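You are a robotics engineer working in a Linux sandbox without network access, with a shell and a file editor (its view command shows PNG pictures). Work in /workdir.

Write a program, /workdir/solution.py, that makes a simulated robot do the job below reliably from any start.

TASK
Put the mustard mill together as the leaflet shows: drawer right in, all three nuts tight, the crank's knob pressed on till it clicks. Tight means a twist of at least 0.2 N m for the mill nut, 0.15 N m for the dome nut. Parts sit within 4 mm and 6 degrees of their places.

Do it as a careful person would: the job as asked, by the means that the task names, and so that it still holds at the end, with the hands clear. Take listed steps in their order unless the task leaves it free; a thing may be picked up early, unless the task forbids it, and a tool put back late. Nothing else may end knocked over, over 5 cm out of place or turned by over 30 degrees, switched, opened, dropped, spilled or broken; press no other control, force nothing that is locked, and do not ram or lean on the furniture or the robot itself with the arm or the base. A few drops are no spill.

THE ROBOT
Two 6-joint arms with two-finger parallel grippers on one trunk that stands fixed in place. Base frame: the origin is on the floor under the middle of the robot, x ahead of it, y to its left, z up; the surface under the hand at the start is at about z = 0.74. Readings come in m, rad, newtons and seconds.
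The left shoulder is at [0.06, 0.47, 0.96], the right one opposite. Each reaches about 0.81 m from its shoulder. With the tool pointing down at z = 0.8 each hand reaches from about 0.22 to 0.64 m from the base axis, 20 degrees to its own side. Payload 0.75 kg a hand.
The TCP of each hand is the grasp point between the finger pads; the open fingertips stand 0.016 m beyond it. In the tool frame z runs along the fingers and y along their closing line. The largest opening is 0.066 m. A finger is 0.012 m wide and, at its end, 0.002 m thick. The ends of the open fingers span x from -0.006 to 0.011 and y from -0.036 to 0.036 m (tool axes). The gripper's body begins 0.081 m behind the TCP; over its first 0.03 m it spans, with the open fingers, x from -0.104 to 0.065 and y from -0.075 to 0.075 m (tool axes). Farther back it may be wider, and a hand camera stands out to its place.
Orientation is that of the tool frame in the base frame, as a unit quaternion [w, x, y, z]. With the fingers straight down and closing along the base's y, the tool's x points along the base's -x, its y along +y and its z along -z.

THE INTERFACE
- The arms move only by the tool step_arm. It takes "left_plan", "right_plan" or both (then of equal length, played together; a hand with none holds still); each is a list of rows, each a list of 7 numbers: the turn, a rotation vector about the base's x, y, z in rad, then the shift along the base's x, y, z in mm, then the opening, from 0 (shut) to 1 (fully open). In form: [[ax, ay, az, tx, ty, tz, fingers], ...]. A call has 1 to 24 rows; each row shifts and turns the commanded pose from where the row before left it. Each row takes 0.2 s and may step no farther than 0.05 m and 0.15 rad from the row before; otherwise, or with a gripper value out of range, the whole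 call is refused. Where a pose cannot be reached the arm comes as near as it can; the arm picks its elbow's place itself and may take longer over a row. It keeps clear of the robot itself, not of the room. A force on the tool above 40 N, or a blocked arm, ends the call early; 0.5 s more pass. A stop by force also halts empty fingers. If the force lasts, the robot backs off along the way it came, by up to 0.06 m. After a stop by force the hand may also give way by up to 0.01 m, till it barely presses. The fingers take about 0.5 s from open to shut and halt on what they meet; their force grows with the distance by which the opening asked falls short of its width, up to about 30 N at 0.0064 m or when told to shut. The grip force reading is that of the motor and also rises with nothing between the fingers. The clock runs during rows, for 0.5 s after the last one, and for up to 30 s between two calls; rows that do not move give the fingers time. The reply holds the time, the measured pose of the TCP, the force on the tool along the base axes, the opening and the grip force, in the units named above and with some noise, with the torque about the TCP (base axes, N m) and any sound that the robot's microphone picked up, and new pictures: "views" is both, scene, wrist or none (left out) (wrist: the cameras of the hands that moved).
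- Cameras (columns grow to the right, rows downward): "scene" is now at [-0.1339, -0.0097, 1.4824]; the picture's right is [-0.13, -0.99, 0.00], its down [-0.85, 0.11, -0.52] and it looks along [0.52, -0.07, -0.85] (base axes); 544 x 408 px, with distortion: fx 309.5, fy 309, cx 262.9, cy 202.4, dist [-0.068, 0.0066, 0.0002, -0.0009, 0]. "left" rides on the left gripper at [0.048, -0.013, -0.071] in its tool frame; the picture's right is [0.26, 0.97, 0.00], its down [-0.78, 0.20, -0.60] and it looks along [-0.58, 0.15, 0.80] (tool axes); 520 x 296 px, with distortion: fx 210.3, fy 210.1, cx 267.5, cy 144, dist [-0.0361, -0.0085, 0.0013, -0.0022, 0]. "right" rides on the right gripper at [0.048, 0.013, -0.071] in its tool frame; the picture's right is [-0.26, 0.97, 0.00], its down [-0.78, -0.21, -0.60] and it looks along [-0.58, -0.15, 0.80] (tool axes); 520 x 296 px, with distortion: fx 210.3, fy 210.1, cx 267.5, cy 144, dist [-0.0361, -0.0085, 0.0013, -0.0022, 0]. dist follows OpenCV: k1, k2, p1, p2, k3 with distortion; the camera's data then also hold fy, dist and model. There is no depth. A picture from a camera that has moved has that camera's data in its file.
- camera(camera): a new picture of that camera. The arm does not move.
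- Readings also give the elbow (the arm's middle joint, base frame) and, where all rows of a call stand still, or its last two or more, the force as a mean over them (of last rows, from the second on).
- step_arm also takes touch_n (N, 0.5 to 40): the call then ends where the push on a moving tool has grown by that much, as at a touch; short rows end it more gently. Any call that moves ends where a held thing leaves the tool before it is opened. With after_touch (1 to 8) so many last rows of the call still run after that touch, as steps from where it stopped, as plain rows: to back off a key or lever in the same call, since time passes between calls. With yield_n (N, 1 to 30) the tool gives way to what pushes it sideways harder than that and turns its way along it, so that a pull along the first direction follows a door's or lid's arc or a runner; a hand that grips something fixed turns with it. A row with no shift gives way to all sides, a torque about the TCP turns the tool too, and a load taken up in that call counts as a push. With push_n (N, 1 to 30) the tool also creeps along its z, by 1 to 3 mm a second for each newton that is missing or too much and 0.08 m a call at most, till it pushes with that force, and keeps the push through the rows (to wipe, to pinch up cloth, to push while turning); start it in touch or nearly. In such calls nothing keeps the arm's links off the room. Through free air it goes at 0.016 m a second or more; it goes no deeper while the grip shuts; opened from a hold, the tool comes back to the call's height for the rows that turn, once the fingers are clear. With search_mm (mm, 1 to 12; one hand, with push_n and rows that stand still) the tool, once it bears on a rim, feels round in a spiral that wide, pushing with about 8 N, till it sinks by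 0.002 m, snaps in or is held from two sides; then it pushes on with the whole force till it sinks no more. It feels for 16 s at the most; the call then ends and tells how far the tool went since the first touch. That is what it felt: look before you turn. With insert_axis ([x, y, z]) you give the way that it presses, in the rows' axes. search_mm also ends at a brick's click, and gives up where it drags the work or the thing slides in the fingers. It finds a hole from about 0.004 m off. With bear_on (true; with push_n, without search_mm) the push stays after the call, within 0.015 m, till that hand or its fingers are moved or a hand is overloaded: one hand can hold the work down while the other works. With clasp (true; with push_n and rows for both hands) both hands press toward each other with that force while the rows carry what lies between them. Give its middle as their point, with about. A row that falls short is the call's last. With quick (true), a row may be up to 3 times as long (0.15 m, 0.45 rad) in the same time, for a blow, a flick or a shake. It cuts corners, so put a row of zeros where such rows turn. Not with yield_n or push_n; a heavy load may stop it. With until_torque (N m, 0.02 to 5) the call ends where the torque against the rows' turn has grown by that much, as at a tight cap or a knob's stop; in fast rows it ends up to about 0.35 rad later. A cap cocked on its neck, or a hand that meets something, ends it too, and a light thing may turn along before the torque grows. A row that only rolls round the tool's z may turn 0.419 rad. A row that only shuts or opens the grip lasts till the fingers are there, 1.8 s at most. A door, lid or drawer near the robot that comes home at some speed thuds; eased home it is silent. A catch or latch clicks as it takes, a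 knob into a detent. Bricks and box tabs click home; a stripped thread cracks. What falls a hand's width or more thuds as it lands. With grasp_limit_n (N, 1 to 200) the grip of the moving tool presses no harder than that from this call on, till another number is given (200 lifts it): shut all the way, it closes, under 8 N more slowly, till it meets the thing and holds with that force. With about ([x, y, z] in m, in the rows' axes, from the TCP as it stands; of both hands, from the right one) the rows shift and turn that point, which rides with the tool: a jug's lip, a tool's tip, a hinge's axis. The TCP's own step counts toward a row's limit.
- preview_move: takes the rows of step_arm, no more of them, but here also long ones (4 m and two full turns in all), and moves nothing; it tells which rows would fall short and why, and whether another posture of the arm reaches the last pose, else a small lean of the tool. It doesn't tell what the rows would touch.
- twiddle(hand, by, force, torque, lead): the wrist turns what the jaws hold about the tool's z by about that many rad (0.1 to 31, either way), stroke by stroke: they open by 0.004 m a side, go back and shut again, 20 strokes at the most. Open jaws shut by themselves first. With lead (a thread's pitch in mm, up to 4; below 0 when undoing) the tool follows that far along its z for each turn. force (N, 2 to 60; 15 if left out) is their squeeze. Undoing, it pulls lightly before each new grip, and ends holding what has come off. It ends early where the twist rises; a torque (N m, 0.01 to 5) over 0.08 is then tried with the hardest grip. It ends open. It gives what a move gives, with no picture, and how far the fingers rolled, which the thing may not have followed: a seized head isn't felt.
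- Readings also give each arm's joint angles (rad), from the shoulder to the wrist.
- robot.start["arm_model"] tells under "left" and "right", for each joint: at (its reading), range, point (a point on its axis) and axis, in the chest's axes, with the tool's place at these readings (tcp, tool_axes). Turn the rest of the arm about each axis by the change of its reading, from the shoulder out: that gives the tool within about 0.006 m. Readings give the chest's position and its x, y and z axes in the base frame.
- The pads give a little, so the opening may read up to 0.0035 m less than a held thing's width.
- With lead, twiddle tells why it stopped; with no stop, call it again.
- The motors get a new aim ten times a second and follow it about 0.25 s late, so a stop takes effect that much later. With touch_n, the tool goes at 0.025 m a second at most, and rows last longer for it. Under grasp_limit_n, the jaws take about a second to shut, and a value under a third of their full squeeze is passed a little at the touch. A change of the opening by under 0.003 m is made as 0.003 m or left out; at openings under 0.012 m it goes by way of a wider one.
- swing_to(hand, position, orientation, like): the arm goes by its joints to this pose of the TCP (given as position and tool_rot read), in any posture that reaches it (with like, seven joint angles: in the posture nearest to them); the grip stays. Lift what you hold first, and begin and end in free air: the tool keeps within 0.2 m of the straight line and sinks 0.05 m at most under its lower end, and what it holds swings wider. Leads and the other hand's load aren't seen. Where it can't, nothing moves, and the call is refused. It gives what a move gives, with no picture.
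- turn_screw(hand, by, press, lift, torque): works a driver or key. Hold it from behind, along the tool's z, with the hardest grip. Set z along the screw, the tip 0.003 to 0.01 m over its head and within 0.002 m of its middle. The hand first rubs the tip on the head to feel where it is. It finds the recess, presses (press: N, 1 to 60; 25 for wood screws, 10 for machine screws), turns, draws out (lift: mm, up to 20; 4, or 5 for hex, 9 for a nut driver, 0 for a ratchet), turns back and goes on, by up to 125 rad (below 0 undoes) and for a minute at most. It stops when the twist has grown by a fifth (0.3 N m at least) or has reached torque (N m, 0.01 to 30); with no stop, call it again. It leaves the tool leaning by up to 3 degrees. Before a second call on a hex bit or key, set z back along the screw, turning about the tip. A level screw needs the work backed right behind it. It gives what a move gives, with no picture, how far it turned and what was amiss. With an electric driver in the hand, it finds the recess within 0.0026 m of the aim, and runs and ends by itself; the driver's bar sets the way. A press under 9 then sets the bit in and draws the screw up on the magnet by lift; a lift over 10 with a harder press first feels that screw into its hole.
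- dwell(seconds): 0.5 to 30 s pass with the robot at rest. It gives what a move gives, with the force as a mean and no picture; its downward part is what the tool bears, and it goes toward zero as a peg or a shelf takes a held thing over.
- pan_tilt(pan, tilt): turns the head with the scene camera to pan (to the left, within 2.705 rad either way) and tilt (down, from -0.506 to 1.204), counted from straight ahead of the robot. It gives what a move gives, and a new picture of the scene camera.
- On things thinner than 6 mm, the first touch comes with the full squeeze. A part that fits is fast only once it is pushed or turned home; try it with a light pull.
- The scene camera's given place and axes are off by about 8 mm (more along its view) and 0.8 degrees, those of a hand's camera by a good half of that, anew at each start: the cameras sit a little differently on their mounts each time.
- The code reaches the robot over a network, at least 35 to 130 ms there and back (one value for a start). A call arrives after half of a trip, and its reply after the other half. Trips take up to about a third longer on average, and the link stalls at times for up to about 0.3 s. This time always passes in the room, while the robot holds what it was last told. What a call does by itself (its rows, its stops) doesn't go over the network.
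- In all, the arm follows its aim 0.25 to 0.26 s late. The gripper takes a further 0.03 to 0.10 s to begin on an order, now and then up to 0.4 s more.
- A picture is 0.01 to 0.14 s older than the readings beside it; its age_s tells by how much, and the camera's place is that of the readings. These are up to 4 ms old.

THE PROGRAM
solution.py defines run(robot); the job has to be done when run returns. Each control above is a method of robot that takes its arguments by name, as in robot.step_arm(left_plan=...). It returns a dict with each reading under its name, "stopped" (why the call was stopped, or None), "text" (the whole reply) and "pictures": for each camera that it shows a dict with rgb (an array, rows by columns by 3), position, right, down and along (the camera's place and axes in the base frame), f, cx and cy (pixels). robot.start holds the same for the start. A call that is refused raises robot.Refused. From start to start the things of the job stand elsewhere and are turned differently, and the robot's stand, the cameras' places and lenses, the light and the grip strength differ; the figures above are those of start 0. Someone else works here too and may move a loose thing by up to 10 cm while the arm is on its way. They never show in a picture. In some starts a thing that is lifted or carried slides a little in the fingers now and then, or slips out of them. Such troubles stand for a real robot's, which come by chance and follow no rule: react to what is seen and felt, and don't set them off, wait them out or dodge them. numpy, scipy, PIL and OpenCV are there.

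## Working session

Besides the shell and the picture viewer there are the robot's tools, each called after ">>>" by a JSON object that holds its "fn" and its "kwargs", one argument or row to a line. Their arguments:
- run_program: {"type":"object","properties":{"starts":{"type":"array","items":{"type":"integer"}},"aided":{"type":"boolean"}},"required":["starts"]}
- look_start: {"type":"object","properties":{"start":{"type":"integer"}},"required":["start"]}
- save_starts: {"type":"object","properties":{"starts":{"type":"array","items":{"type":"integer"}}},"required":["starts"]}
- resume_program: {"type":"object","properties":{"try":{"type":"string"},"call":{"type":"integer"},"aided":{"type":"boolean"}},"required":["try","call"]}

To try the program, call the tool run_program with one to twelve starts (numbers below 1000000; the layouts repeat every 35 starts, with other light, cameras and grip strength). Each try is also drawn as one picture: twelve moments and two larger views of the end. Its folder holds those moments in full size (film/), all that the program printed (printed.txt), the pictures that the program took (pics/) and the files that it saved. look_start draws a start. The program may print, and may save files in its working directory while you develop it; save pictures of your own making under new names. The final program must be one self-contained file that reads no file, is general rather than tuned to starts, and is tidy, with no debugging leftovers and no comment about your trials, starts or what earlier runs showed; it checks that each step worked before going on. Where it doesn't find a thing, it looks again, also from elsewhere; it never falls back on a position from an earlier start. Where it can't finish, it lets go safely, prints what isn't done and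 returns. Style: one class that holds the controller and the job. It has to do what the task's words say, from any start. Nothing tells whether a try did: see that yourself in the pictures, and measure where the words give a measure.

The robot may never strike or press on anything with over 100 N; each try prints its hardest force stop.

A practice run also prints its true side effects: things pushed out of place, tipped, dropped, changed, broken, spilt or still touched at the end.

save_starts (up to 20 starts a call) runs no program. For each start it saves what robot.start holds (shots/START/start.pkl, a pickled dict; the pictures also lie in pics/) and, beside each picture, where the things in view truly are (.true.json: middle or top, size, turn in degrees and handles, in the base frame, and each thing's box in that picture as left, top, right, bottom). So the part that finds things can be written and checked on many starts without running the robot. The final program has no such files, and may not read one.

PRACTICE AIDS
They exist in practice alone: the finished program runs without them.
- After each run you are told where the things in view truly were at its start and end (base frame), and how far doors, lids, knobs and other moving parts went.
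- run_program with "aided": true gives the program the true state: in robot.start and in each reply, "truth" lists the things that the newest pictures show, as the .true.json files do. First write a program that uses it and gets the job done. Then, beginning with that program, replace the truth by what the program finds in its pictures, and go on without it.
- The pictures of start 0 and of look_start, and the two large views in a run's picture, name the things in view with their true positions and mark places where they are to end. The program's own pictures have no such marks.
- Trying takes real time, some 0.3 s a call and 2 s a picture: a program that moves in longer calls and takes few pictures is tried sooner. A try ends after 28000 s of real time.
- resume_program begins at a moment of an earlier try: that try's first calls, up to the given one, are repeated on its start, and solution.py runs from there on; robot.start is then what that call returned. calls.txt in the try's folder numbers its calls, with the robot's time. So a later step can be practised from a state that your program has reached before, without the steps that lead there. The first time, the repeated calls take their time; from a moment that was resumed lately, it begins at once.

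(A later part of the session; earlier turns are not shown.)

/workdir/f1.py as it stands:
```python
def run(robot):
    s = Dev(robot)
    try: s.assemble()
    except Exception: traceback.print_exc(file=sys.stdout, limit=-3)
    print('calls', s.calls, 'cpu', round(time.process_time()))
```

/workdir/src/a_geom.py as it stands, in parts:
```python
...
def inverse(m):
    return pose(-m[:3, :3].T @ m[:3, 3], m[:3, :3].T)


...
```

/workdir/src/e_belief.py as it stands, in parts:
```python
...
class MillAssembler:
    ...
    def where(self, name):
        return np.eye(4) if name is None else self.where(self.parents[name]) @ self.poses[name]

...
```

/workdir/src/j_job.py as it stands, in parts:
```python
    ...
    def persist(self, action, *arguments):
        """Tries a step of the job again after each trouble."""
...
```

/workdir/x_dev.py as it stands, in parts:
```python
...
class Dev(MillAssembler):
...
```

>>> {"fn": "run_program", "kwargs": {
  "starts": [38,39,40,44,45,46,47,48,49,50,55,65],
  "aided": true
}}

```text
start 38: the program ran to its end; ended at 11 s after 5 calls; force stops 0; side effects: none; picture: runs/039_start38/film.png
truly, at the start (base frame, m): mill drawer middle [0.347, 0.088, 0.766], turned 49.0 degrees; grinding ring middle [0.316, -0.121, 0.761], turned 43.0 degrees; grinding cone middle [0.524, -0.384, 0.809], turned 52.0 degrees; brass hopper middle [0.551, 0.232, 0.773], turned -31.0 degrees; black pillar middle [0.563, -0.299, 0.777], turned 134.0 degrees; black pillar middle [0.667, -0.338, 0.769], turned 165.0 degrees; mill bridge middle [0.46, 0.223, 0.76], turned -90.0 degrees; red crank middle [0.356, 0.229, 0.765], turned 162.0 degrees; mill nut middle [0.417, -0.277, 0.755], turned 47.0 degrees; mill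 nut middle [0.398, -0.394, 0.755], turned -31.0 degrees; dome nut middle [0.365, -0.252, 0.757], turned 114.0 degrees; crank knob middle [0.295, -0.404, 0.761], turned 23.0 degrees; mill body middle [0.482, -0.067, 0.821], turned -90.0 degrees; mill work board middle [0.44, -0.067, 0.752], turned -90.0 degrees
truly, at the end (base frame, m): mill drawer middle [0.347, 0.088, 0.766], turned 49.0 degrees; grinding ring middle [0.316, -0.121, 0.761], turned 43.0 degrees; grinding cone middle [0.524, -0.384, 0.809], turned 52.0 degrees; brass hopper middle [0.551, 0.232, 0.773], turned -31.0 degrees; black pillar middle [0.563, -0.299, 0.777], turned 134.0 degrees; black pillar middle [0.667, -0.338, 0.769], turned 165.0 degrees; mill bridge middle [0.46, 0.223, 0.76], turned -90.0 degrees; red crank middle [0.356, 0.229, 0.765], turned 162.0 degrees; mill nut middle [0.417, -0.277, 0.755], turned 47.0 degrees; mill nut middle [0.398, -0.394, 0.755], turned -31.0 degrees; dome nut middle [0.365, -0.252, 0.757], turned 114.0 degrees; crank knob middle [0.295, -0.404, 0.761], turned 23.0 degrees
Traceback (most recent call last):
  File "solution.py", line 2009, in find_mill
    if not s.resumed: super().find_mill(); s.say('MILL', inverse(s.where('base'))[:3, 3], s.axis); s.checkpoint('mill')
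                      ~~~~~~~~~~~~~~~~~^^
  File "solution.py", line 1712, in find_mill
    board_, contrast = white_sheet(picture, inverse(picture.given), BOARD_TOP,
                       ~~~~~~~~~~~^^^^^^^^^^^^^^^^^^^^^^^^^^^^^^^^^^^^^^^^^^^^
  File "solution.py", line 801, in white_sheet
    deck = backdrop(View(picture, picture.given, NOTHING), moved(DECK, pose(25 * X)))[0] < np.inf
                                                                 ^^^^
NameError: name 'DECK' is not defined
calls 5 cpu 1

start 39: the program ran to its end; ended at 11 s after 5 calls; force stops 0; side effects: none; picture: runs/039_start39/film.png
truly, at the start (base frame, m): mill drawer middle [0.414, 0.133, 0.766], turned -90.0 degrees; grinding ring middle [0.376, -0.18, 0.761], turned -64.0 degrees; grinding cone middle [0.371, -0.066, 0.809], turned -7.0 degrees; brass hopper middle [0.599, 0.148, 0.773], turned -94.0 degrees; black pillar middle [0.616, -0.249, 0.777], turned -176.0 degrees; black pillar middle [0.6, -0.172, 0.777], turned -165.0 degrees; mill bridge middle [0.51, 0.273, 0.76], turned -90.0 degrees; red crank middle [0.36, 0.263, 0.761], turned -117.0 degrees; mill nut middle [0.51, -0.252, 0.755], turned -90.0 degrees; mill nut middle [0.542, -0.369, 0.755], turned -83.0 degrees; dome nut middle [0.459, -0.244, 0.757], turned -10.0 degrees; crank knob middle [0.373, -0.282, 0.761], turned -84.0 degrees; mill work board middle [0.49, -0.017, 0.752], turned -90.0 degrees; mill body middle [0.532, -0.017, 0.821], turned -90.0 degrees
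truly, at the end (base frame, m): mill drawer middle [0.414, 0.133, 0.766], turned -90.0 degrees; grinding ring middle [0.376, -0.18, 0.761], turned -64.0 degrees; grinding cone middle [0.371, -0.066, 0.809], turned -7.0 degrees; brass hopper middle [0.599, 0.148, 0.773], turned -94.0 degrees; black pillar middle [0.616, -0.249, 0.777], turned -176.0 degrees; black pillar middle [0.6, -0.172, 0.777], turned -165.0 degrees; mill bridge middle [0.51, 0.273, 0.76], turned -90.0 degrees; red crank middle [0.36, 0.263, 0.761], turned -117.0 degrees; mill nut middle [0.51, -0.252, 0.755], turned -90.0 degrees; mill nut middle [0.542, -0.369, 0.755], turned -83.0 degrees; dome nut middle [0.459, -0.244, 0.757], turned -10.0 degrees; crank knob middle [0.373, -0.282, 0.761], turned -84.0 degrees
Traceback (most recent call last):
  File "solution.py", line 2009, in find_mill
    if not s.resumed: super().find_mill(); s.say('MILL', inverse(s.where('base'))[:3, 3], s.axis); s.checkpoint('mill')
                      ~~~~~~~~~~~~~~~~~^^
  File "solution.py", line 1712, in find_mill
    board_, contrast = white_sheet(picture, inverse(picture.given), BOARD_TOP,
                       ~~~~~~~~~~~^^^^^^^^^^^^^^^^^^^^^^^^^^^^^^^^^^^^^^^^^^^^
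  File "solution.py", line 801, in white_sheet
    deck = backdrop(View(picture, picture.given, NOTHING), moved(DECK, pose(25 * X)))[0] < np.inf
                                                                 ^^^^
NameError: name 'DECK' is not defined
calls 5 cpu 1

start 40: the program ran to its end; ended at 12 s after 5 calls; force stops 0; side effects: none; picture: runs/039_start40/film.png
truly, at the start (base frame, m): mill drawer middle [0.38, 0.111, 0.766], turned 3.0 degrees; grinding ring middle [0.371, -0.078, 0.761], turned 43.0 degrees; grinding cone middle [0.463, -0.194, 0.809], turned -122.0 degrees; brass hopper middle [0.563, 0.133, 0.773], turned 150.0 degrees; black pillar middle [0.599, -0.226, 0.777], turned -117.0 degrees; black pillar middle [0.606, -0.126, 0.777], turned -98.0 degrees; mill bridge middle [0.51, 0.273, 0.76], turned -90.0 degrees; red crank middle [0.399, 0.33, 0.761], turned -179.0 degrees; mill nut middle [0.53, -0.231, 0.755], turned 9.0 degrees; mill nut middle [0.621, -0.334, 0.755], turned -159.0 degrees; dome nut middle [0.466, -0.292, 0.757], turned 107.0 degrees; crank knob middle [0.414, -0.358, 0.761], turned 8.0 degrees; mill work board middle [0.49, -0.017, 0.752], turned -90.0 degrees; mill body middle [0.532, -0.017, 0.821], turned -90.0 degrees
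truly, at the end (base frame, m): mill drawer middle [0.38, 0.111, 0.766], turned 3.0 degrees; grinding ring middle [0.371, -0.078, 0.761], turned 43.0 degrees; grinding cone middle [0.463, -0.194, 0.809], turned -122.0 degrees; brass hopper middle [0.563, 0.133, 0.773], turned 150.0 degrees; black pillar middle [0.599, -0.226, 0.777], turned -117.0 degrees; black pillar middle [0.606, -0.126, 0.777], turned -98.0 degrees; mill bridge middle [0.51, 0.273, 0.76], turned -90.0 degrees; red crank middle [0.399, 0.33, 0.761], turned -179.0 degrees; mill nut middle [0.53, -0.231, 0.755], turned 9.0 degrees; mill nut middle [0.621, -0.334, 0.755], turned -159.0 degrees; dome nut middle [0.466, -0.292, 0.757], turned 107.0 degrees; crank knob middle [0.414, -0.358, 0.761], turned 8.0 degrees
Traceback (most recent call last):
  File "solution.py", line 2009, in find_mill
    if not s.resumed: super().find_mill(); s.say('MILL', inverse(s.where('base'))[:3, 3], s.axis); s.checkpoint('mill')
                      ~~~~~~~~~~~~~~~~~^^
  File "solution.py", line 1712, in find_mill
    board_, contrast = white_sheet(picture, inverse(picture.given), BOARD_TOP,
                       ~~~~~~~~~~~^^^^^^^^^^^^^^^^^^^^^^^^^^^^^^^^^^^^^^^^^^^^
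  File "solution.py", line 801, in white_sheet
    deck = backdrop(View(picture, picture.given, NOTHING), moved(DECK, pose(25 * X)))[0] < np.inf
                                                                 ^^^^
NameError: name 'DECK' is not defined
calls 5 cpu 1

start 44: the program ran to its end; ended at 11 s after 5 calls; force stops 0; side effects: none; picture: runs/039_start44/film.png
truly, at the start (base frame, m): mill drawer middle [0.386, 0.098, 0.766], turned 172.0 degrees; grinding ring middle [0.395, -0.167, 0.761], turned -90.0 degrees; grinding cone middle [0.537, -0.18, 0.809], turned 147.0 degrees; brass hopper middle [0.575, 0.148, 0.773], turned -90.0 degrees; black pillar middle [0.643, -0.243, 0.777], turned -96.0 degrees; black pillar middle [0.752, -0.271, 0.769], turned -88.0 degrees; mill bridge middle [0.51, 0.273, 0.76], turned -90.0 degrees; red crank middle [0.442, 0.247, 0.767], turned 67.0 degrees; mill nut middle [0.551, -0.275, 0.755], turned -87.0 degrees; mill nut middle [0.553, -0.318, 0.755], turned 4.0 degrees; dome nut middle [0.47, -0.242, 0.757], turned -42.0 degrees; crank knob middle [0.362, -0.313, 0.761], turned -43.0 degrees; mill work board middle [0.49, -0.017, 0.752], turned -90.0 degrees; mill body middle [0.532, -0.017, 0.821], turned -90.0 degrees
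truly, at the end (base frame, m): mill drawer middle [0.386, 0.098, 0.766], turned 172.0 degrees; grinding ring middle [0.395, -0.167, 0.761], turned -90.0 degrees; grinding cone middle [0.537, -0.18, 0.809], turned 147.0 degrees; brass hopper middle [0.575, 0.148, 0.773], turned -90.0 degrees; black pillar middle [0.643, -0.243, 0.777], turned -96.0 degrees; black pillar middle [0.752, -0.271, 0.769], turned -88.0 degrees; mill bridge middle [0.51, 0.273, 0.76], turned -90.0 degrees; red crank middle [0.442, 0.247, 0.767], turned 67.0 degrees; mill nut middle [0.551, -0.275, 0.755], turned -87.0 degrees; mill nut middle [0.553, -0.318, 0.755], turned 4.0 degrees; dome nut middle [0.47, -0.242, 0.757], turned -42.0 degrees; crank knob middle [0.362, -0.313, 0.761], turned -43.0 degrees
Traceback (most recent call last):
  File "solution.py", line 2009, in find_mill
    if not s.resumed: super().find_mill(); s.say('MILL', inverse(s.where('base'))[:3, 3], s.axis); s.checkpoint('mill')
                      ~~~~~~~~~~~~~~~~~^^
  File "solution.py", line 1712, in find_mill
    board_, contrast = white_sheet(picture, inverse(picture.given), BOARD_TOP,
                       ~~~~~~~~~~~^^^^^^^^^^^^^^^^^^^^^^^^^^^^^^^^^^^^^^^^^^^^
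  File "solution.py", line 801, in white_sheet
    deck = backdrop(View(picture, picture.given, NOTHING), moved(DECK, pose(25 * X)))[0] < np.inf
                                                                 ^^^^
NameError: name 'DECK' is not defined
calls 5 cpu 1

start 45: the program ran to its end; ended at 11 s after 5 calls; force stops 0; side effects: none; picture: runs/039_start45/film.png
truly, at the start (base frame, m): mill drawer middle [0.414, 0.133, 0.766], turned -90.0 degrees; grinding ring middle [0.37, -0.011, 0.761], turned -110.0 degrees; grinding cone middle [0.435, -0.33, 0.809], turned 151.0 degrees; brass hopper middle [0.575, 0.148, 0.773], turned -90.0 degrees; black pillar middle [0.579, -0.213, 0.777], turned 37.0 degrees; black pillar middle [0.567, -0.274, 0.777], turned 3.0 degrees; mill bridge middle [0.51, 0.273, 0.76], turned -90.0 degrees; red crank middle [0.43, 0.24, 0.768], turned -45.0 degrees; mill nut middle [0.463, -0.232, 0.755], turned 103.0 degrees; mill nut middle [0.49, -0.328, 0.755], turned -124.0 degrees; dome nut middle [0.409, -0.231, 0.757], turned 6.0 degrees; crank knob middle [0.371, -0.338, 0.761], turned -32.0 degrees; mill work board middle [0.49, -0.017, 0.752], turned -90.0 degrees; mill body middle [0.532, -0.017, 0.821], turned -90.0 degrees
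truly, at the end (base frame, m): mill drawer middle [0.414, 0.133, 0.766], turned -90.0 degrees; grinding ring middle [0.37, -0.011, 0.761], turned -110.0 degrees; grinding cone middle [0.435, -0.33, 0.809], turned 151.0 degrees; brass hopper middle [0.575, 0.148, 0.773], turned -90.0 degrees; black pillar middle [0.579, -0.213, 0.777], turned 37.0 degrees; black pillar middle [0.567, -0.274, 0.777], turned 3.0 degrees; mill bridge middle [0.51, 0.273, 0.76], turned -90.0 degrees; red crank middle [0.43, 0.24, 0.768], turned -45.0 degrees; mill nut middle [0.463, -0.232, 0.755], turned 103.0 degrees; mill nut middle [0.49, -0.328, 0.755], turned -124.0 degrees; dome nut middle [0.409, -0.231, 0.757], turned 6.0 degrees; crank knob middle [0.371, -0.338, 0.761], turned -32.0 degrees
Traceback (most recent call last):
  File "solution.py", line 2009, in find_mill
    if not s.resumed: super().find_mill(); s.say('MILL', inverse(s.where('base'))[:3, 3], s.axis); s.checkpoint('mill')
                      ~~~~~~~~~~~~~~~~~^^
  File "solution.py", line 1712, in find_mill
    board_, contrast = white_sheet(picture, inverse(picture.given), BOARD_TOP,
                       ~~~~~~~~~~~^^^^^^^^^^^^^^^^^^^^^^^^^^^^^^^^^^^^^^^^^^^^
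  File "solution.py", line 801, in white_sheet
    deck = backdrop(View(picture, picture.given, NOTHING), moved(DECK, pose(25 * X)))[0] < np.inf
                                                                 ^^^^
NameError: name 'DECK' is not defined
calls 5 cpu 1

start 46: the program ran to its end; ended at 11 s after 5 calls; force stops 0; side effects: none; picture: runs/039_start46/film.png
truly, at the start (base frame, m): mill drawer middle [0.337, 0.054, 0.766], turned 175.0 degrees; grinding ring middle [0.33, -0.133, 0.761], turned -50.0 degrees; grinding cone middle [0.316, -0.386, 0.809], turned -79.0 degrees; brass hopper middle [0.548, 0.145, 0.773], turned -14.0 degrees; black pillar middle [0.718, -0.374, 0.769], turned 109.0 degrees; black pillar middle [0.572, -0.346, 0.777], turned -26.0 degrees; mill bridge middle [0.46, 0.173, 0.76], turned -90.0 degrees; red crank middle [0.338, 0.214, 0.765], turned -16.0 degrees; mill nut middle [0.46, -0.303, 0.755], turned 176.0 degrees; mill nut middle [0.49, -0.453, 0.755], turned 43.0 degrees; dome nut middle [0.368, -0.396, 0.757], turned 155.0 degrees; crank knob middle [0.304, -0.447, 0.761], turned -12.0 degrees; mill body middle [0.482, -0.117, 0.821], turned -90.0 degrees; mill work board middle [0.44, -0.117, 0.752], turned -90.0 degrees
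truly, at the end (base frame, m): mill drawer middle [0.337, 0.054, 0.766], turned 175.0 degrees; grinding ring middle [0.33, -0.133, 0.761], turned -50.0 degrees; grinding cone middle [0.316, -0.386, 0.809], turned -79.0 degrees; brass hopper middle [0.548, 0.145, 0.773], turned -14.0 degrees; black pillar middle [0.718, -0.374, 0.769], turned 109.0 degrees; black pillar middle [0.572, -0.346, 0.777], turned -26.0 degrees; mill bridge middle [0.46, 0.173, 0.76], turned -90.0 degrees; red crank middle [0.338, 0.214, 0.765], turned -16.0 degrees; mill nut middle [0.46, -0.303, 0.755], turned 176.0 degrees; mill nut middle [0.49, -0.453, 0.755], turned 43.0 degrees; dome nut middle [0.368, -0.396, 0.757], turned 155.0 degrees; crank knob middle [0.304, -0.447, 0.761], turned -12.0 degrees
Traceback (most recent call last):
  File "solution.py", line 2009, in find_mill
    if not s.resumed: super().find_mill(); s.say('MILL', inverse(s.where('base'))[:3, 3], s.axis); s.checkpoint('mill')
                      ~~~~~~~~~~~~~~~~~^^
  File "solution.py", line 1712, in find_mill
    board_, contrast = white_sheet(picture, inverse(picture.given), BOARD_TOP,
                       ~~~~~~~~~~~^^^^^^^^^^^^^^^^^^^^^^^^^^^^^^^^^^^^^^^^^^^^
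  File "solution.py", line 801, in white_sheet
    deck = backdrop(View(picture, picture.given, NOTHING), moved(DECK, pose(25 * X)))[0] < np.inf
                                                                 ^^^^
NameError: name 'DECK' is not defined
calls 5 cpu 1

start 47: the program ran to its end; ended at 11 s after 5 calls; force stops 0; side effects: none; picture: runs/039_start47/film.png
truly, at the start (base frame, m): mill drawer middle [0.353, 0.047, 0.766], turned -58.0 degrees; grinding ring middle [0.335, -0.237, 0.761], turned 12.0 degrees; grinding cone middle [0.303, -0.057, 0.809], turned -73.0 degrees; brass hopper middle [0.553, 0.114, 0.773], turned 172.0 degrees; black pillar middle [0.538, -0.284, 0.777], turned 18.0 degrees; black pillar middle [0.543, -0.322, 0.777], turned 176.0 degrees; mill bridge middle [0.46, 0.173, 0.76], turned -90.0 degrees; red crank middle [0.37, 0.209, 0.767], turned 119.0 degrees; mill nut middle [0.452, -0.39, 0.755], turned 127.0 degrees; mill nut middle [0.471, -0.455, 0.755], turned 120.0 degrees; dome nut middle [0.411, -0.314, 0.757], turned -109.0 degrees; crank knob middle [0.34, -0.444, 0.761], turned -33.0 degrees; mill body middle [0.482, -0.117, 0.821], turned -90.0 degrees; mill work board middle [0.44, -0.117, 0.752], turned -90.0 degrees
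truly, at the end (base frame, m): mill drawer middle [0.353, 0.047, 0.766], turned -58.0 degrees; grinding ring middle [0.335, -0.237, 0.761], turned 12.0 degrees; grinding cone middle [0.303, -0.057, 0.809], turned -73.0 degrees; brass hopper middle [0.553, 0.114, 0.773], turned 172.0 degrees; black pillar middle [0.538, -0.284, 0.777], turned 18.0 degrees; black pillar middle [0.543, -0.322, 0.777], turned 176.0 degrees; mill bridge middle [0.46, 0.173, 0.76], turned -90.0 degrees; red crank middle [0.37, 0.209, 0.767], turned 119.0 degrees; mill nut middle [0.452, -0.39, 0.755], turned 127.0 degrees; mill nut middle [0.471, -0.455, 0.755], turned 120.0 degrees; dome nut middle [0.411, -0.314, 0.757], turned -109.0 degrees; crank knob middle [0.34, -0.444, 0.761], turned -33.0 degrees
Traceback (most recent call last):
  File "solution.py", line 2009, in find_mill
    if not s.resumed: super().find_mill(); s.say('MILL', inverse(s.where('base'))[:3, 3], s.axis); s.checkpoint('mill')
                      ~~~~~~~~~~~~~~~~~^^
  File "solution.py", line 1712, in find_mill
    board_, contrast = white_sheet(picture, inverse(picture.given), BOARD_TOP,
                       ~~~~~~~~~~~^^^^^^^^^^^^^^^^^^^^^^^^^^^^^^^^^^^^^^^^^^^^
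  File "solution.py", line 801, in white_sheet
    deck = backdrop(View(picture, picture.given, NOTHING), moved(DECK, pose(25 * X)))[0] < np.inf
                                                                 ^^^^
NameError: name 'DECK' is not defined
calls 5 cpu 1

start 48: the program ran to its end; ended at 12 s after 5 calls; force stops 0; side effects: none; picture: runs/039_start48/film.png
truly, at the start (base frame, m): mill drawer middle [0.364, 0.083, 0.766], turned -90.0 degrees; grinding ring middle [0.327, -0.148, 0.761], turned 88.0 degrees; grinding cone middle [0.487, -0.189, 0.809], turned 148.0 degrees; brass hopper middle [0.545, 0.192, 0.773], turned -102.0 degrees; black pillar middle [0.561, -0.204, 0.777], turned 44.0 degrees; black pillar middle [0.7, -0.277, 0.769], turned -80.0 degrees; mill bridge middle [0.46, 0.223, 0.76], turned -90.0 degrees; red crank middle [0.331, 0.197, 0.766], turned 16.0 degrees; mill nut middle [0.407, -0.292, 0.755], turned -168.0 degrees; mill nut middle [0.46, -0.362, 0.755], turned -90.0 degrees; dome nut middle [0.292, -0.339, 0.757], turned 115.0 degrees; crank knob middle [0.352, -0.384, 0.761], turned -6.0 degrees; mill body middle [0.482, -0.067, 0.821], turned -90.0 degrees; mill work board middle [0.44, -0.067, 0.752], turned -90.0 degrees; mustard mill leaflet middle [0.746, -0.009, 0.873], turned -88.0 degrees
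truly, at the end (base frame, m): mill drawer middle [0.364, 0.083, 0.766], turned -90.0 degrees; grinding ring middle [0.327, -0.148, 0.761], turned 88.0 degrees; grinding cone middle [0.487, -0.189, 0.809], turned 148.0 degrees; brass hopper middle [0.545, 0.192, 0.773], turned -102.0 degrees; black pillar middle [0.561, -0.204, 0.777], turned 44.0 degrees; black pillar middle [0.7, -0.277, 0.769], turned -80.0 degrees; mill bridge middle [0.46, 0.223, 0.76], turned -90.0 degrees; red crank middle [0.331, 0.197, 0.766], turned 16.0 degrees; mill nut middle [0.407, -0.292, 0.755], turned -168.0 degrees; mill nut middle [0.46, -0.362, 0.755], turned -90.0 degrees; dome nut middle [0.292, -0.339, 0.757], turned 115.0 degrees; crank knob middle [0.352, -0.384, 0.761], turned -6.0 degrees
Traceback (most recent call last):
  File "solution.py", line 2009, in find_mill
    if not s.resumed: super().find_mill(); s.say('MILL', inverse(s.where('base'))[:3, 3], s.axis); s.checkpoint('mill')
                      ~~~~~~~~~~~~~~~~~^^
  File "solution.py", line 1712, in find_mill
    board_, contrast = white_sheet(picture, inverse(picture.given), BOARD_TOP,
                       ~~~~~~~~~~~^^^^^^^^^^^^^^^^^^^^^^^^^^^^^^^^^^^^^^^^^^^^
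  File "solution.py", line 801, in white_sheet
    deck = backdrop(View(picture, picture.given, NOTHING), moved(DECK, pose(25 * X)))[0] < np.inf
                                                                 ^^^^
NameError: name 'DECK' is not defined
calls 5 cpu 1

start 49: the program ran to its end; ended at 11 s after 5 calls; force stops 0; side effects: none; picture: runs/039_start49/film.png
truly, at the start (base frame, m): mill drawer middle [0.397, 0.151, 0.766], turned 80.0 degrees; grinding ring middle [0.431, -0.172, 0.761], turned -36.0 degrees; grinding cone middle [0.471, -0.26, 0.809], turned 38.0 degrees; brass hopper middle [0.577, 0.287, 0.773], turned -180.0 degrees; black pillar middle [0.563, -0.165, 0.777], turned -93.0 degrees; black pillar middle [0.636, -0.254, 0.777], turned -120.0 degrees; mill bridge middle [0.51, 0.273, 0.76], turned -90.0 degrees; red crank middle [0.463, 0.277, 0.761], turned -96.0 degrees; mill nut middle [0.542, -0.249, 0.755], turned 115.0 degrees; mill nut middle [0.527, -0.298, 0.755], turned 8.0 degrees; dome nut middle [0.346, -0.238, 0.757], turned -87.0 degrees; crank knob middle [0.403, -0.271, 0.761], turned -65.0 degrees; mill work board middle [0.49, -0.017, 0.752], turned -90.0 degrees; mill body middle [0.532, -0.017, 0.821], turned -90.0 degrees
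truly, at the end (base frame, m): mill drawer middle [0.397, 0.151, 0.766], turned 80.0 degrees; grinding ring middle [0.431, -0.172, 0.761], turned -36.0 degrees; grinding cone middle [0.471, -0.26, 0.809], turned 38.0 degrees; brass hopper middle [0.577, 0.287, 0.773], turned -180.0 degrees; black pillar middle [0.563, -0.165, 0.777], turned -93.0 degrees; black pillar middle [0.636, -0.254, 0.777], turned -120.0 degrees; mill bridge middle [0.51, 0.273, 0.76], turned -90.0 degrees; red crank middle [0.463, 0.277, 0.761], turned -96.0 degrees; mill nut middle [0.542, -0.249, 0.755], turned 115.0 degrees; mill nut middle [0.527, -0.298, 0.755], turned 8.0 degrees; dome nut middle [0.346, -0.238, 0.757], turned -87.0 degrees; crank knob middle [0.403, -0.271, 0.761], turned -65.0 degrees
Traceback (most recent call last):
  File "solution.py", line 2009, in find_mill
    if not s.resumed: super().find_mill(); s.say('MILL', inverse(s.where('base'))[:3, 3], s.axis); s.checkpoint('mill')
                      ~~~~~~~~~~~~~~~~~^^
  File "solution.py", line 1712, in find_mill
    board_, contrast = white_sheet(picture, inverse(picture.given), BOARD_TOP,
                       ~~~~~~~~~~~^^^^^^^^^^^^^^^^^^^^^^^^^^^^^^^^^^^^^^^^^^^^
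  File "solution.py", line 801, in white_sheet
    deck = backdrop(View(picture, picture.given, NOTHING), moved(DECK, pose(25 * X)))[0] < np.inf
                                                                 ^^^^
NameError: name 'DECK' is not defined
calls 5 cpu 1

start 50: the program ran to its end; ended at 11 s after 5 calls; force stops 0; side effects: none; picture: runs/039_start50/film.png
truly, at the start (base frame, m): mill drawer middle [0.419, 0.152, 0.766], turned 100.0 degrees; grinding ring middle [0.414, -0.215, 0.761], turned -174.0 degrees; grinding cone middle [0.389, -0.092, 0.809], turned -107.0 degrees; brass hopper middle [0.594, 0.285, 0.773], turned 21.0 degrees; black pillar middle [0.598, -0.202, 0.777], turned 106.0 degrees; black pillar middle [0.582, -0.149, 0.777], turned -97.0 degrees; mill bridge middle [0.51, 0.273, 0.76], turned -90.0 degrees; red crank middle [0.407, 0.297, 0.768], turned 143.0 degrees; mill nut middle [0.514, -0.209, 0.755], turned -127.0 degrees; mill nut middle [0.464, -0.319, 0.755], turned 10.0 degrees; dome nut middle [0.389, -0.276, 0.757], turned 58.0 degrees; crank knob middle [0.366, -0.369, 0.761], turned -71.0 degrees; mill work board middle [0.49, -0.017, 0.752], turned -90.0 degrees; mill body middle [0.532, -0.017, 0.821], turned -90.0 degrees
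truly, at the end (base frame, m): mill drawer middle [0.419, 0.152, 0.766], turned 100.0 degrees; grinding ring middle [0.414, -0.215, 0.761], turned -174.0 degrees; grinding cone middle [0.389, -0.092, 0.809], turned -107.0 degrees; brass hopper middle [0.594, 0.285, 0.773], turned 21.0 degrees; black pillar middle [0.598, -0.202, 0.777], turned 106.0 degrees; black pillar middle [0.582, -0.149, 0.777], turned -97.0 degrees; mill bridge middle [0.51, 0.273, 0.76], turned -90.0 degrees; red crank middle [0.407, 0.297, 0.768], turned 143.0 degrees; mill nut middle [0.514, -0.209, 0.755], turned -127.0 degrees; mill nut middle [0.464, -0.319, 0.755], turned 10.0 degrees; dome nut middle [0.389, -0.276, 0.757], turned 58.0 degrees; crank knob middle [0.366, -0.369, 0.761], turned -71.0 degrees
Traceback (most recent call last):
  File "solution.py", line 2009, in find_mill
    if not s.resumed: super().find_mill(); s.say('MILL', inverse(s.where('base'))[:3, 3], s.axis); s.checkpoint('mill')
                      ~~~~~~~~~~~~~~~~~^^
  File "solution.py", line 1712, in find_mill
    board_, contrast = white_sheet(picture, inverse(picture.given), BOARD_TOP,
                       ~~~~~~~~~~~^^^^^^^^^^^^^^^^^^^^^^^^^^^^^^^^^^^^^^^^^^^^
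  File "solution.py", line 801, in white_sheet
    deck = backdrop(View(picture, picture.given, NOTHING), moved(DECK, pose(25 * X)))[0] < np.inf
                                                                 ^^^^
NameError: name 'DECK' is not defined
calls 5 cpu 1

start 55: the program ran to its end; ended at 12 s after 5 calls; force stops 0; side effects: none; picture: runs/039_start55/film.png
truly, at the start (base frame, m): mill drawer middle [0.271, -0.023, 0.766], turned 93.0 degrees; grinding ring middle [0.221, -0.146, 0.761], turned 176.0 degrees; grinding cone middle [0.221, -0.272, 0.809], turned 109.0 degrees; brass hopper middle [0.437, 0.014, 0.773], turned 166.0 degrees; black pillar middle [0.457, -0.348, 0.777], turned 69.0 degrees; black pillar middle [0.48, -0.429, 0.777], turned 65.0 degrees; mill bridge middle [0.36, 0.123, 0.76], turned -90.0 degrees; red crank middle [0.292, 0.18, 0.765], turned -109.0 degrees; mill nut middle [0.391, -0.395, 0.755], turned -111.0 degrees; mill nut middle [0.383, -0.48, 0.755], turned -140.0 degrees; dome nut middle [0.307, -0.401, 0.757], turned 99.0 degrees; crank knob middle [0.269, -0.494, 0.761], turned -26.0 degrees; mill body middle [0.382, -0.167, 0.821], turned -90.0 degrees; mill work board middle [0.34, -0.167, 0.752], turned -90.0 degrees; mustard mill leaflet middle [0.637, -0.126, 0.873], turned -87.0 degrees
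truly, at the end (base frame, m): mill drawer middle [0.271, -0.023, 0.766], turned 93.0 degrees; grinding ring middle [0.221, -0.146, 0.761], turned 176.0 degrees; grinding cone middle [0.221, -0.272, 0.809], turned 109.0 degrees; brass hopper middle [0.437, 0.014, 0.773], turned 166.0 degrees; black pillar middle [0.457, -0.348, 0.777], turned 69.0 degrees; black pillar middle [0.48, -0.429, 0.777], turned 65.0 degrees; mill bridge middle [0.36, 0.123, 0.76], turned -90.0 degrees; red crank middle [0.292, 0.18, 0.765], turned -109.0 degrees; mill nut middle [0.391, -0.395, 0.755], turned -111.0 degrees; mill nut middle [0.383, -0.48, 0.755], turned -140.0 degrees; dome nut middle [0.307, -0.401, 0.757], turned 99.0 degrees; crank knob middle [0.269, -0.494, 0.761], turned -26.0 degrees; steel tray middle [0.41, 0.605, 0.751], turned -90.0 degrees
Traceback (most recent call last):
  File "solution.py", line 2009, in find_mill
    if not s.resumed: super().find_mill(); s.say('MILL', inverse(s.where('base'))[:3, 3], s.axis); s.checkpoint('mill')
                      ~~~~~~~~~~~~~~~~~^^
  File "solution.py", line 1712, in find_mill
    board_, contrast = white_sheet(picture, inverse(picture.given), BOARD_TOP,
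                       ~~~~~~~~~~~^^^^^^^^^^^^^^^^^^^^^^^^^^^^^^^^^^^^^^^^^^^^
  File "solution.py", line 801, in white_sheet
    deck = backdrop(View(picture, picture.given, NOTHING), moved(DECK, pose(25 * X)))[0] < np.inf
                                                                 ^^^^
NameError: name 'DECK' is not defined
calls 5 cpu 1

start 65: the program ran to its end; ended at 11 s after 5 calls; force stops 0; side effects: none; picture: runs/039_start65/film.png
truly, at the start (base frame, m): mill drawer middle [0.414, 0.133, 0.766], turned -90.0 degrees; grinding ring middle [0.363, 0.005, 0.761], turned -41.0 degrees; grinding cone middle [0.377, -0.078, 0.809], turned 70.0 degrees; brass hopper middle [0.575, 0.148, 0.773], turned -90.0 degrees; black pillar middle [0.714, -0.278, 0.769], turned -116.0 degrees; black pillar middle [0.668, -0.176, 0.765], turned -16.0 degrees; mill bridge middle [0.51, 0.273, 0.76], turned -90.0 degrees; red crank middle [0.431, 0.244, 0.768], turned -60.0 degrees; mill nut middle [0.541, -0.26, 0.755], turned -159.0 degrees; mill nut middle [0.507, -0.334, 0.755], turned -169.0 degrees; dome nut middle [0.417, -0.158, 0.757], turned 136.0 degrees; crank knob middle [0.372, -0.313, 0.761], turned 1.0 degrees; mill work board middle [0.49, -0.017, 0.752], turned -90.0 degrees; mill body middle [0.532, -0.017, 0.821], turned -90.0 degrees
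truly, at the end (base frame, m): mill drawer middle [0.414, 0.133, 0.766], turned -90.0 degrees; grinding ring middle [0.363, 0.005, 0.761], turned -41.0 degrees; grinding cone middle [0.377, -0.078, 0.809], turned 70.0 degrees; brass hopper middle [0.575, 0.148, 0.773], turned -90.0 degrees; black pillar middle [0.714, -0.278, 0.769], turned -116.0 degrees; black pillar middle [0.668, -0.176, 0.765], turned -16.0 degrees; mill bridge middle [0.51, 0.273, 0.76], turned -90.0 degrees; red crank middle [0.431, 0.244, 0.768], turned -60.0 degrees; mill nut middle [0.541, -0.26, 0.755], turned -159.0 degrees; mill nut middle [0.507, -0.334, 0.755], turned -169.0 degrees; dome nut middle [0.417, -0.158, 0.757], turned 136.0 degrees; crank knob middle [0.372, -0.313, 0.761], turned 1.0 degrees
Traceback (most recent call last):
  File "solution.py", line 2009, in find_mill
    if not s.resumed: super().find_mill(); s.say('MILL', inverse(s.where('base'))[:3, 3], s.axis); s.checkpoint('mill')
                      ~~~~~~~~~~~~~~~~~^^
  File "solution.py", line 1712, in find_mill
    board_, contrast = white_sheet(picture, inverse(picture.given), BOARD_TOP,
                       ~~~~~~~~~~~^^^^^^^^^^^^^^^^^^^^^^^^^^^^^^^^^^^^^^^^^^^^
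  File "solution.py", line 801, in white_sheet
    deck = backdrop(View(picture, picture.given, NOTHING), moved(DECK, pose(25 * X)))[0] < np.inf
                                                                 ^^^^
NameError: name 'DECK' is not defined
calls 5 cpu 1
```

```bash
cd /workdir && cat > lint.py <<'EOF'
import sys, ast, builtins, symtable, re
src=open(sys.argv[1]).read(); top=symtable.symtable(src,'s','exec')
defined={s.get_name() for s in top.get_symbols() if s.is_assigned() or s.is_imported() or s.is_namespace()}|set(dir(builtins))
used=set()
def walk(t):
    for s in t.get_symbols():
        if s.is_referenced() and s.is_global():
            used.add(s.get_name())
            if s.get_name() not in defined: print('UNDEFINED',s.get_name(),t.get_name())
        if len(sys.argv)>2 and t.get_type()=='function' and s.is_local() and not s.is_referenced() and not s.get_name().startswith(('_','.')) and not any(s.get_name() in c.get_identifiers() for c in t.get_children()): print('unused local',s.get_name(),t.get_name())
    for c in t.get_children(): walk(c)
walk(top)
tree=ast.parse(src); cls=[n for n in tree.body if isinstance(n,ast.ClassDef)][0]
methods={n.name for n in cls.body if isinstance(n,ast.FunctionDef)}
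attrs=[n for n in ast.walk(cls) if isinstance(n,ast.Attribute) and isinstance(n.value,ast.Name) and n.value.id=='self']
stored={n.attr for n in attrs if isinstance(n.ctx,ast.Store)}; loaded={n.attr for n in attrs if isinstance(n.ctx,ast.Load)}
for a in loaded-stored-methods: print('UNDEFINED attr',a)
if len(sys.argv)>2:
    print('unused globals',sorted(defined-used-set(dir(builtins))-{'run'})); print('unused attrs',sorted((stored|methods)-loaded))
    print('long lines',[(i+1,len(l)) for i,l in enumerate(src.split('\n')) if len(l)>int(sys.argv[2])])
EOF
cat > mk.sh <<'EOF'
cat src/[a-k]*_*.py x_dev.py $1 > solution.py; python3 lint.py solution.py
EOF
sh mk.sh f1.py; cat src/d_search.py src/b_fit.py
```

```text
UNDEFINED DECK white_sheet


# ---------------------------------------------------------------- searching pictures

# camera: its pose over the board; hands: their solids there at the time
View = namedtuple('View', 'picture camera hands')
# At every second pixel of a view: its likeness to each colour, and the depth and colour of the things known.
Study = namedtuple('Study', 'view likeness depth colours')
Find = namedtuple('Find', 'score pose doubt')
# Lightness, warmth and greenness of a tone, and those of each colour as it looks from afar, with their spreads.
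HUE_AXES = np.array([(1 / 3, 1 / 3, 1 / 3), (1, 0, -1), (-0.5, 1, -0.5)])
HUES = np.array([(5.42, 0.04, 0.01), (4.72, 0.42, -0.04), (4.78, 0.47, -0.015), (4.9, 0.43, 0.05), (4.58, 0.01, 0), (4.42, 0.03, 0),
                 (4.76, 0.01, 0), (4.83, 0.78, 0.2), (4.68, 0.58, -0.23), (5.08, 0.04, 0)])
HUE_SPREADS = (0.22, 0.06, 0.03) + np.abs(HUES[:, 1:]) @ ((0.12, 0.14, 0), (0, 0, 0.18)) - np.outer(np.arange(10) == WHITE, 0.07 * X)
CELL, LAYERS = 4.0, np.array([4, 11, 18, 26, 35, 45, 56, 72, 92, 112])


def backdrop(view, solids):
    """The depth and the colour of the solids at every second pixel of a view."""
    rows, columns = view.picture.rgb[::2, ::2].shape[:2]
    rays = rays_of(view.picture.lens, 2 * lattice(range(columns), range(rows)))
    return [a.reshape(rows, columns) for a in cast(moved(solids, inverse(view.camera)), np.zeros(3), rays)]


def white_sheet(picture, view, corners, places, yaws):
    """The pose at which a white quadrangle stands out most from all round it but the robot's deck, and by how much."""
    rim = join(*(line(corners[i - 1], corners[i], spacing=25) for i in range(4)))
    inward = 9 * np.cross(unit(np.cross(corners[1] - corners[0], corners[2] - corners[1])), rim.tangents)
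    blue = cv2.GaussianBlur(picture.tone[..., 2], (0, 0), 1.0)
    deck = backdrop(View(picture, picture.given, NOTHING), moved(DECK, pose(25 * X)))[0] < np.inf
    blue[cv2.resize(deck.astype(np.uint8), blue.shape[::-1]) > 0] = np.nan

    def blue_at(points, yaw):
        return sample(blue, project(picture.lens, apply(view, places[:, None] + points @ turn(Z, yaw).T)))

    contrasts = np.array([np.nan_to_num(blue_at(rim.points + inward, yaw) - blue_at(rim.points - inward, yaw)).mean(1) for yaw in yaws])
    i, j = np.unravel_index(contrasts.argmax(), contrasts.shape)
    return pose(places[j], turn(Z, yaws[i])), contrasts.max()


def study_of(view, furniture):
    """The colours are taken as under an even white light, going by the board or else by the table."""
    depth, colours = backdrop(view, join(furniture, view.hands))
    rgb = cv2.GaussianBlur(view.picture.rgb, (0, 0), 0.9)[::2, ::2]
    ground = WHITE if (colours == WHITE).sum() > 300 else TABLE
    if (colours == ground).any():
        rgb = rgb * COLOURS[ground] / np.maximum(np.percentile(rgb[colours == ground], 60, axis=0), 5)
    light = ndimage.grey_closing(np.where(colours == WHITE, rgb[..., 2] / COLOURS[WHITE, 2], 0), 41)
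    light = ndimage.gaussian_filter(np.where(light > 0.5, np.clip(light, 0.7, 1.6), 1), 3)
    hues = np.log(rgb / light[..., None] + 40) @ HUE_AXES.T
    likeness = np.exp(-0.5 * (((hues[:, :, None] - HUES) / HUE_SPREADS) ** 2).sum(-1))
    return Study(view, likeness, np.minimum(depth, 9999).astype(np.float32), colours)


def take_in(study, solids):
    """Adds to the things known in a study."""
    depth, colours = backdrop(study.view, solids)
    nearer = depth < study.depth
    study.depth[nearer], study.colours[nearer] = depth[nearer], colours[nearer]


def votes(study, points, colours):
    """How well a study shows the points, and that times how much they look like these colours rather than like what is known."""
    points = apply(inverse(study.view.camera), points)
    pixels = project(study.view.picture.lens, points)
    shown = in_frame(study.view.picture, pixels) & (points[..., 2] > 30)
    column, row = np.moveaxis((pixels * shown[..., None] / 2).round().astype(int), -1, 0)
    shown &= cv2.erode(study.depth, np.ones((3, 3)))[row, column] > points[..., 2] - 12
    like, known = study.likeness[row, column, colours], study.colours[row, column]
    usual = study.likeness[row, column, np.where((0 <= known) & (known < STEEL), known, colours)]
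    weight = shown * (250 / np.maximum(np.linalg.norm(points, axis=-1), 200)) ** 3
    return np.array([weight, weight * ((like - usual) / (like + usual + 0.15) - 0.3 * (like < 0.03))])


def ground_under(places):
    x, y = places[..., :1], places[..., 1:2]
    return places * (1, 1, 0) + Z * np.where((BOARD[0] < x) & (x < BOARD[1]) & (BOARD[2] < y) & (y < BOARD[3]), 0, TABLE_TOP)


@functools.cache
def core(sort):
    """Some points just under a part's surface, with their colours."""
    kind_, points, colours = KINDS[sort], [], []
    targets = lattice(*(np.linspace(a, b, int((b - a) / 5) + 3)[1:-1] for a, b in zip(kind_.skin.min(0), kind_.skin.max(0))))
    for way in (X, -X, Y, -Y, Z, Z):
        rays = unit(targets - 2000 * way)
        depth, colour = cast(kind_.shape, 2000 * way, rays)
        points += list(2000 * way + rays[colour >= 0] * (depth[colour >= 0, None] + 2))
        colours += list(colour[colour >= 0])
    pick = np.random.default_rng(0).permutation(len(points))[:70]
    return np.array(points)[pick], np.array(colours)[pick]


def mismatch(kind_, a, b):
    """By what distance and angle a part's pose differs from the nearest twin of another."""
    middle, axis = pose(kind_.middle), Z if len(kind_.twins) >= len(SPINS) else X
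    return np.array([apart(a @ middle, b @ middle)[0],
                     min(angle_between(a[:3, :3] @ axis, (b @ twin)[:3, :3] @ axis) for twin in (kind_.twins[0], kind_.twins[-1]))])


def proposals(sort, studies, region):
    """The poses in a region (x0, x1, y0, y1) at which the studies show most of a part's colours, the best first."""
    kind_, (points, colours), options = KINDS[sort], core(sort), []
    xs, ys = np.arange(*region[:2], CELL), np.arange(*region[2:], CELL)
    places = ground_under(lattice(xs, ys, [0])).reshape(len(ys), len(xs), 3)

    @functools.cache
    def agreement(colour, layer):
        weight, total = sum(votes(study, places + LAYERS[layer] * Z, colour) for study in studies)
        return np.pad(total / (weight + 0.4), 25, constant_values=-0.3)

    for rest, lift in itertools.product(kind_.rests, (0, 7)):
        for yaw in range(0, 360, 360 if len(kind_.twins) >= len(SPINS) and rest[2, 2] > 0.99 else 15):
            lie = pose(lift * Z, turn(Z, yaw)) @ rest
            at = apply(lie, points)
            cells = zip(colours, np.abs(at[:, 2:] - LAYERS).argmin(1), (at[:, :2] / CELL).round().astype(int) + 25)
            score = np.mean([agreement(colour, layer)[j:j + len(ys), i:i + len(xs)] for colour, layer, (i, j) in cells], 0)
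            peaks = np.argwhere((score == ndimage.maximum_filter(score, 7)) & (score > 0.03))
            options += [(score[j, i] - lift / 200, pose(places[j, i]) @ lie) for j, i in peaks]
    chosen = []
    for _, m in sorted(options, key=lambda option: -option[0]):
        others = np.reshape([mismatch(kind_, m, other) for other in chosen], (-1, 2))
        if (others > (14, 35)).any(1).all() and (others[:, 0] < 25).sum() < 4:
            chosen.append(m)
            yield m


def refined(sort, m, sway, studies, furniture):
    """Draws a part's pose onto its edges in the views that show it best, tilting it by about the sway, and scores it."""
    kind_, (points, colours), matches = KINDS[sort], core(sort), {}
    doubt = doubt_of(pose(kind_.middle, m[:3, :3].T), (sway, sway, 7), (3, 3, 0.5 + sway / 3))
    clear = np.array([votes(study, apply(m, points), colours)[0].mean() for study in studies])
    best = [i for i in np.argsort(-clear)[:4] if clear[i] > 0.15 * clear.max()]
    for i in best + best[:2]:
        view = studies[i].view
        expected = inverse(view.camera) @ m
        slopes = adjoint(expected)
        spread = slopes @ doubt @ slopes.T + doubt_of(expected @ pose(kind_.middle), 0.7, 1.3)
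        found = fit(view.picture, kind_.shape, expected, spread, [moved(join(furniture, view.hands), inverse(view.camera))], 2)
        matches[i] = found.match
        if found.match > 0.4:
            gain = np.linalg.solve(spread, slopes @ doubt).T
            m, doubt = m @ pose_of(gain @ motion_of(found.view @ inverse(expected))), doubt - gain @ (spread - found.doubt) @ gain.T
    weight, total = sum(votes(study, apply(m, points), colours) for study in studies).mean(1)
    match = sum(clear[i] * match for i, match in matches.items()) / (clear[best].sum() + 0.03)
    return Find(match + 0.5 * total / (weight + 0.2), m, doubt)


def hole_shown(m, views):
    """How much the views speak for, or against, a dark hole in the foot of a knob at this pose."""
    total = 0.0
    for view in views:
        seen, picture = inverse(view.camera) @ m, view.picture
        middle, rim = (sample(picture.tone[..., 0], project(picture.lens, apply(seen, circle(r, 0).points))) for r in (2, 8.5))
        total += max(unit(seen[:3, 3]) @ seen[:3, 2] - 0.25, 0) * (np.median(rim) - np.percentile(middle, 30) - 0.3)
    return total


# ---------------------------------------------------------------- fitting shapes to pictures

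WHITE, TABLE, WALNUT, BEECH, IRON, BLACK, GREY, BRASS, RED, STEEL, FINGER = range(11)
COLOURS = np.array([(195, 193, 186), (112, 68, 46), (135, 84, 48), (160, 122, 75), (50, 50, 51), (36, 36, 38),
                    (68, 68, 68), (148, 108, 22), (135, 38, 34), (130, 130, 130), (26, 25, 23)], float)
TONES = np.log(COLOURS + 40)

# view: the shape's pose in the camera's frame; doubt: its covariance; match: the share of edges that were found
Fit = namedtuple('Fit', 'view doubt match count')
Samples = namedtuple('Samples', 'points pixels normals weights contrast')


def visible_edges(picture, shape, around):
    """The edges of a shape that nothing hides, with the change of colour to expect across each."""
    points, tangents, weights = edges_seen_from(shape, np.zeros(3))
    pixels = project(picture.lens, points)
    keep = in_frame(picture, pixels, 4) & (points[:, 2] > 15)
    points, tangents, weights, pixels = points[keep], tangents[keep], weights[keep], pixels[keep]
    step = project(picture.lens, points + 0.05 * tangents) - pixels
    length = np.linalg.norm(step, axis=1) * SPACING / 0.05
    normals = unit(step[:, ::-1] * (1, -1))
    world = join(shape, *around)
    rays = rays_of(picture.lens, np.concatenate([pixels - 0.7 * normals, pixels + 0.7 * normals]))
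    depth, colour = (a.reshape(2, -1) for a in cast(world, np.zeros(3), rays))
    keep = (depth.max(0) > points[:, 2] * 0.988 - 0.5) & (colour != FINGER).all(0)
    keep &= (depth.min(0) < points[:, 2] * 1.04 + 4)
    plain = (colour[0] == colour[1]) | (colour < 0).any(0) | (colour == STEEL).any(0)
    contrast = np.where(plain[:, None], 0.0, TONES[colour[1]] - TONES[colour[0]])
    weights = weights * np.clip(length / 3, 0.05, 1.3)
    return Samples(points[keep], pixels[keep], normals[keep], weights[keep], contrast[keep])


def edge_strength(change, contrast):
    """How well changes of tone per pixel (samples x ... x 3) answer the contrast expected, from 0 to 1."""
    shape = (len(contrast),) + (1,) * (change.ndim - 2)
    size = np.linalg.norm(contrast, axis=1).reshape(shape)
    along = (change * unit(contrast).reshape(shape + (3,))).sum(-1)
    full = np.sqrt((change * change).sum(-1))
    strength = np.where(size > 0.45, np.maximum(along, 0.2 * full), full)
    return strength, strength / (strength + 0.05 + 0.05 * size)


def edge_candidates(picture, samples, reach):
    """For each sample the offsets along its normal of the four strongest edges, and their worth."""
    offsets = np.arange(-reach - 1, reach + 1.01, 0.5)
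    tangents = samples.normals[:, ::-1] * (1, -1)
    grid = samples.pixels[:, None] + offsets[:, None] * samples.normals[:, None]
    tones = sum(sample(picture.tone, grid + k * tangents[:, None]) for k in (-1.2, 0, 1.2)) / 3
    strength, worth = edge_strength(tones[:, 2:] - tones[:, :-2], samples.contrast)
    before, middle, after = strength[:, :-2], strength[:, 1:-1], strength[:, 2:]
    worth = np.where((middle > before) & (middle >= after) & (middle > 0.02), worth[:, 1:-1], 0)
    places = offsets[2:-2] + 0.25 * (before - after) / np.minimum(before - 2 * middle + after, -1e-6)
    best = np.argsort(-worth, 1)[:, :4]
    return np.take_along_axis(places, best, 1), np.take_along_axis(worth, best, 1)


def pixel_motion(lens, points):
    """How the points' pixels move with a small motion of the shape: points x 2 x 6."""
    moves = [np.cross(axis, points) for axis in np.eye(3)] + [np.tile(axis, (len(points), 1)) for axis in np.eye(3)]
    pixels = project(lens, points)
    return np.stack([(project(lens, points + 1e-4 * m) - pixels) / 1e-4 for m in moves], -1)


def likely_motions(picture, samples, doubt, count):
    """Tries a lattice of motions within the doubt, and gives those that put most edges on edges."""
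    pick = np.searchsorted(np.cumsum(samples.weights), np.linspace(0, samples.weights.sum(), 92)[1:-1])
    points, normals = samples.points[pick], samples.normals[pick]
    variances, axes = np.linalg.eigh(doubt)
    root = axes * np.sqrt(np.maximum(variances, 0))
    slopes = (pixel_motion(picture.lens, points) * normals[:, :, None]).sum(1) @ root
    variances, axes = np.linalg.eigh(slopes.T @ slopes / len(pick))
    spreads, step = np.sqrt(np.maximum(variances, 1e-9)), 1.2
    while np.prod(2 * (3 * spreads // step) + 1) > 7000:
        step *= 1.1
    lattice = np.stack(np.meshgrid(*[np.arange(-n, n + 1) for n in 3 * spreads // step]), -1).reshape(-1, 6) * step
    lattice = lattice[((lattice / spreads) ** 2).sum(1) < 11]
    motions = lattice / spreads @ (root @ axes).T
    pixels = project(picture.lens, points + np.cross(motions[:, None, :3], points) + motions[:, None, 3:])
    tone, gap = cv2.GaussianBlur(picture.tone, (0, 0), 0.35 * step), 0.3 + 0.6 * step
    change = 0.4 * (sample(tone, pixels + gap * normals) - sample(tone, pixels - gap * normals))
    score = edge_strength(change.transpose(1, 0, 2), samples.contrast[pick])[1].mean(0)
    score -= 0.006 * ((lattice / spreads) ** 2).sum(1)
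    chosen, least = [], score.max() - 0.1
    while len(chosen) < count and score.max() > least:
        chosen.append(score.argmax())
        score[np.linalg.norm(lattice - lattice[chosen[-1]], axis=1) < 1.5 + step] = -1
    return motions[chosen]


def settle(picture, shape, expected, doubt, view, around, rounds=((6, 2.4), (4, 1.4), (3, 0.8), (2, 0.6))):
    """Draws the shape's edges onto those in the picture, weighing that against where it was expected."""
    prior = np.linalg.inv(doubt)
    for reach, scatter in rounds:
        samples = visible_edges(picture, moved(shape, view), around)
        if len(samples.points) < 8:
            return Fit(expected, doubt, 0.0, 0)
        places, worth = edge_candidates(picture, samples, reach)
        slopes = (pixel_motion(picture.lens, samples.points) * samples.normals[:, :, None]).sum(1)
        so_far, motion = motion_of(view @ inverse(expected)), np.zeros(6)
        for _ in range(4):
            misses = places - (slopes @ motion)[:, None]
            belief = worth ** 2 * np.exp(-0.5 * (misses / scatter) ** 2)
            belief /= belief.sum(1, keepdims=True) + 0.04
            trust = samples.weights * belief.sum(1) / (1.5 * scatter) ** 2
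            wanted = (belief * places).sum(1) / np.maximum(belief.sum(1), 1e-9)
            knowledge = slopes.T @ (slopes * trust[:, None]) + prior
            motion = np.linalg.solve(knowledge, slopes.T @ (trust * wanted) - prior @ so_far)
        view = pose_of(motion) @ view
    found = (np.minimum(2 * worth, 1) * np.exp(-0.5 * (misses / 0.8) ** 2)).max(1)
    return Fit(view, np.linalg.inv(knowledge), np.average(found, weights=samples.weights), samples.weights.sum())


def surprise(view, expected, doubt):
    """The squared distance of a view from the one expected, in standard deviations."""
    motion = motion_of(view @ inverse(expected))
    return motion @ np.linalg.solve(doubt, motion)


def fit(picture, shape, expected, doubt, around=(), tries=3):
    """Finds a shape near the view expected; around are shapes, in the camera's frame, that hide or back it."""
    samples = visible_edges(picture, moved(shape, expected), around)
    if len(samples.points) < 8:
        return Fit(expected, doubt, 0.0, 0)
    fits = [settle(picture, shape, expected, doubt, pose_of(motion) @ expected, around)
            for motion in likely_motions(picture, samples, doubt, tries)]
    return max(fits, key=lambda f: f.match * min(1, 1.5 * f.count / samples.weights.sum()) ** 0.5
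               - 0.003 * surprise(f.view, expected, doubt))
```

```bash
cd /workdir && sed -i 's/moved(DECK, pose(25 \* X))/moved(bare(TRUNK), pose(25 * X))/; s/but the robot.s deck/but the robot'"'"'s trunk/; s/    deck = backdrop/    trunk = backdrop/; s/cv2.resize(deck.astype/cv2.resize(trunk.astype/' src/d_search.py && cat > f3.py <<'EOF'
def run(robot):
    s = Dev(robot)
    try: s.persist(s.find_mill); s.persist(s.recover); print('ok', inverse(s.where('base'))[:3, 3], s.axis)
    except Exception: traceback.print_exc(file=sys.stdout, limit=-3)
EOF
sh mk.sh f3.py; grep -n "trunk" src/d_search.py
```

```text
26:    """The pose at which a white quadrangle stands out most from all round it but the robot's trunk, and by how much."""
30:    trunk = backdrop(View(picture, picture.given, NOTHING), moved(bare(TRUNK), pose(25 * X)))[0] < np.inf
31:    blue[cv2.resize(trunk.astype(np.uint8), blue.shape[::-1]) > 0] = np.nan
```

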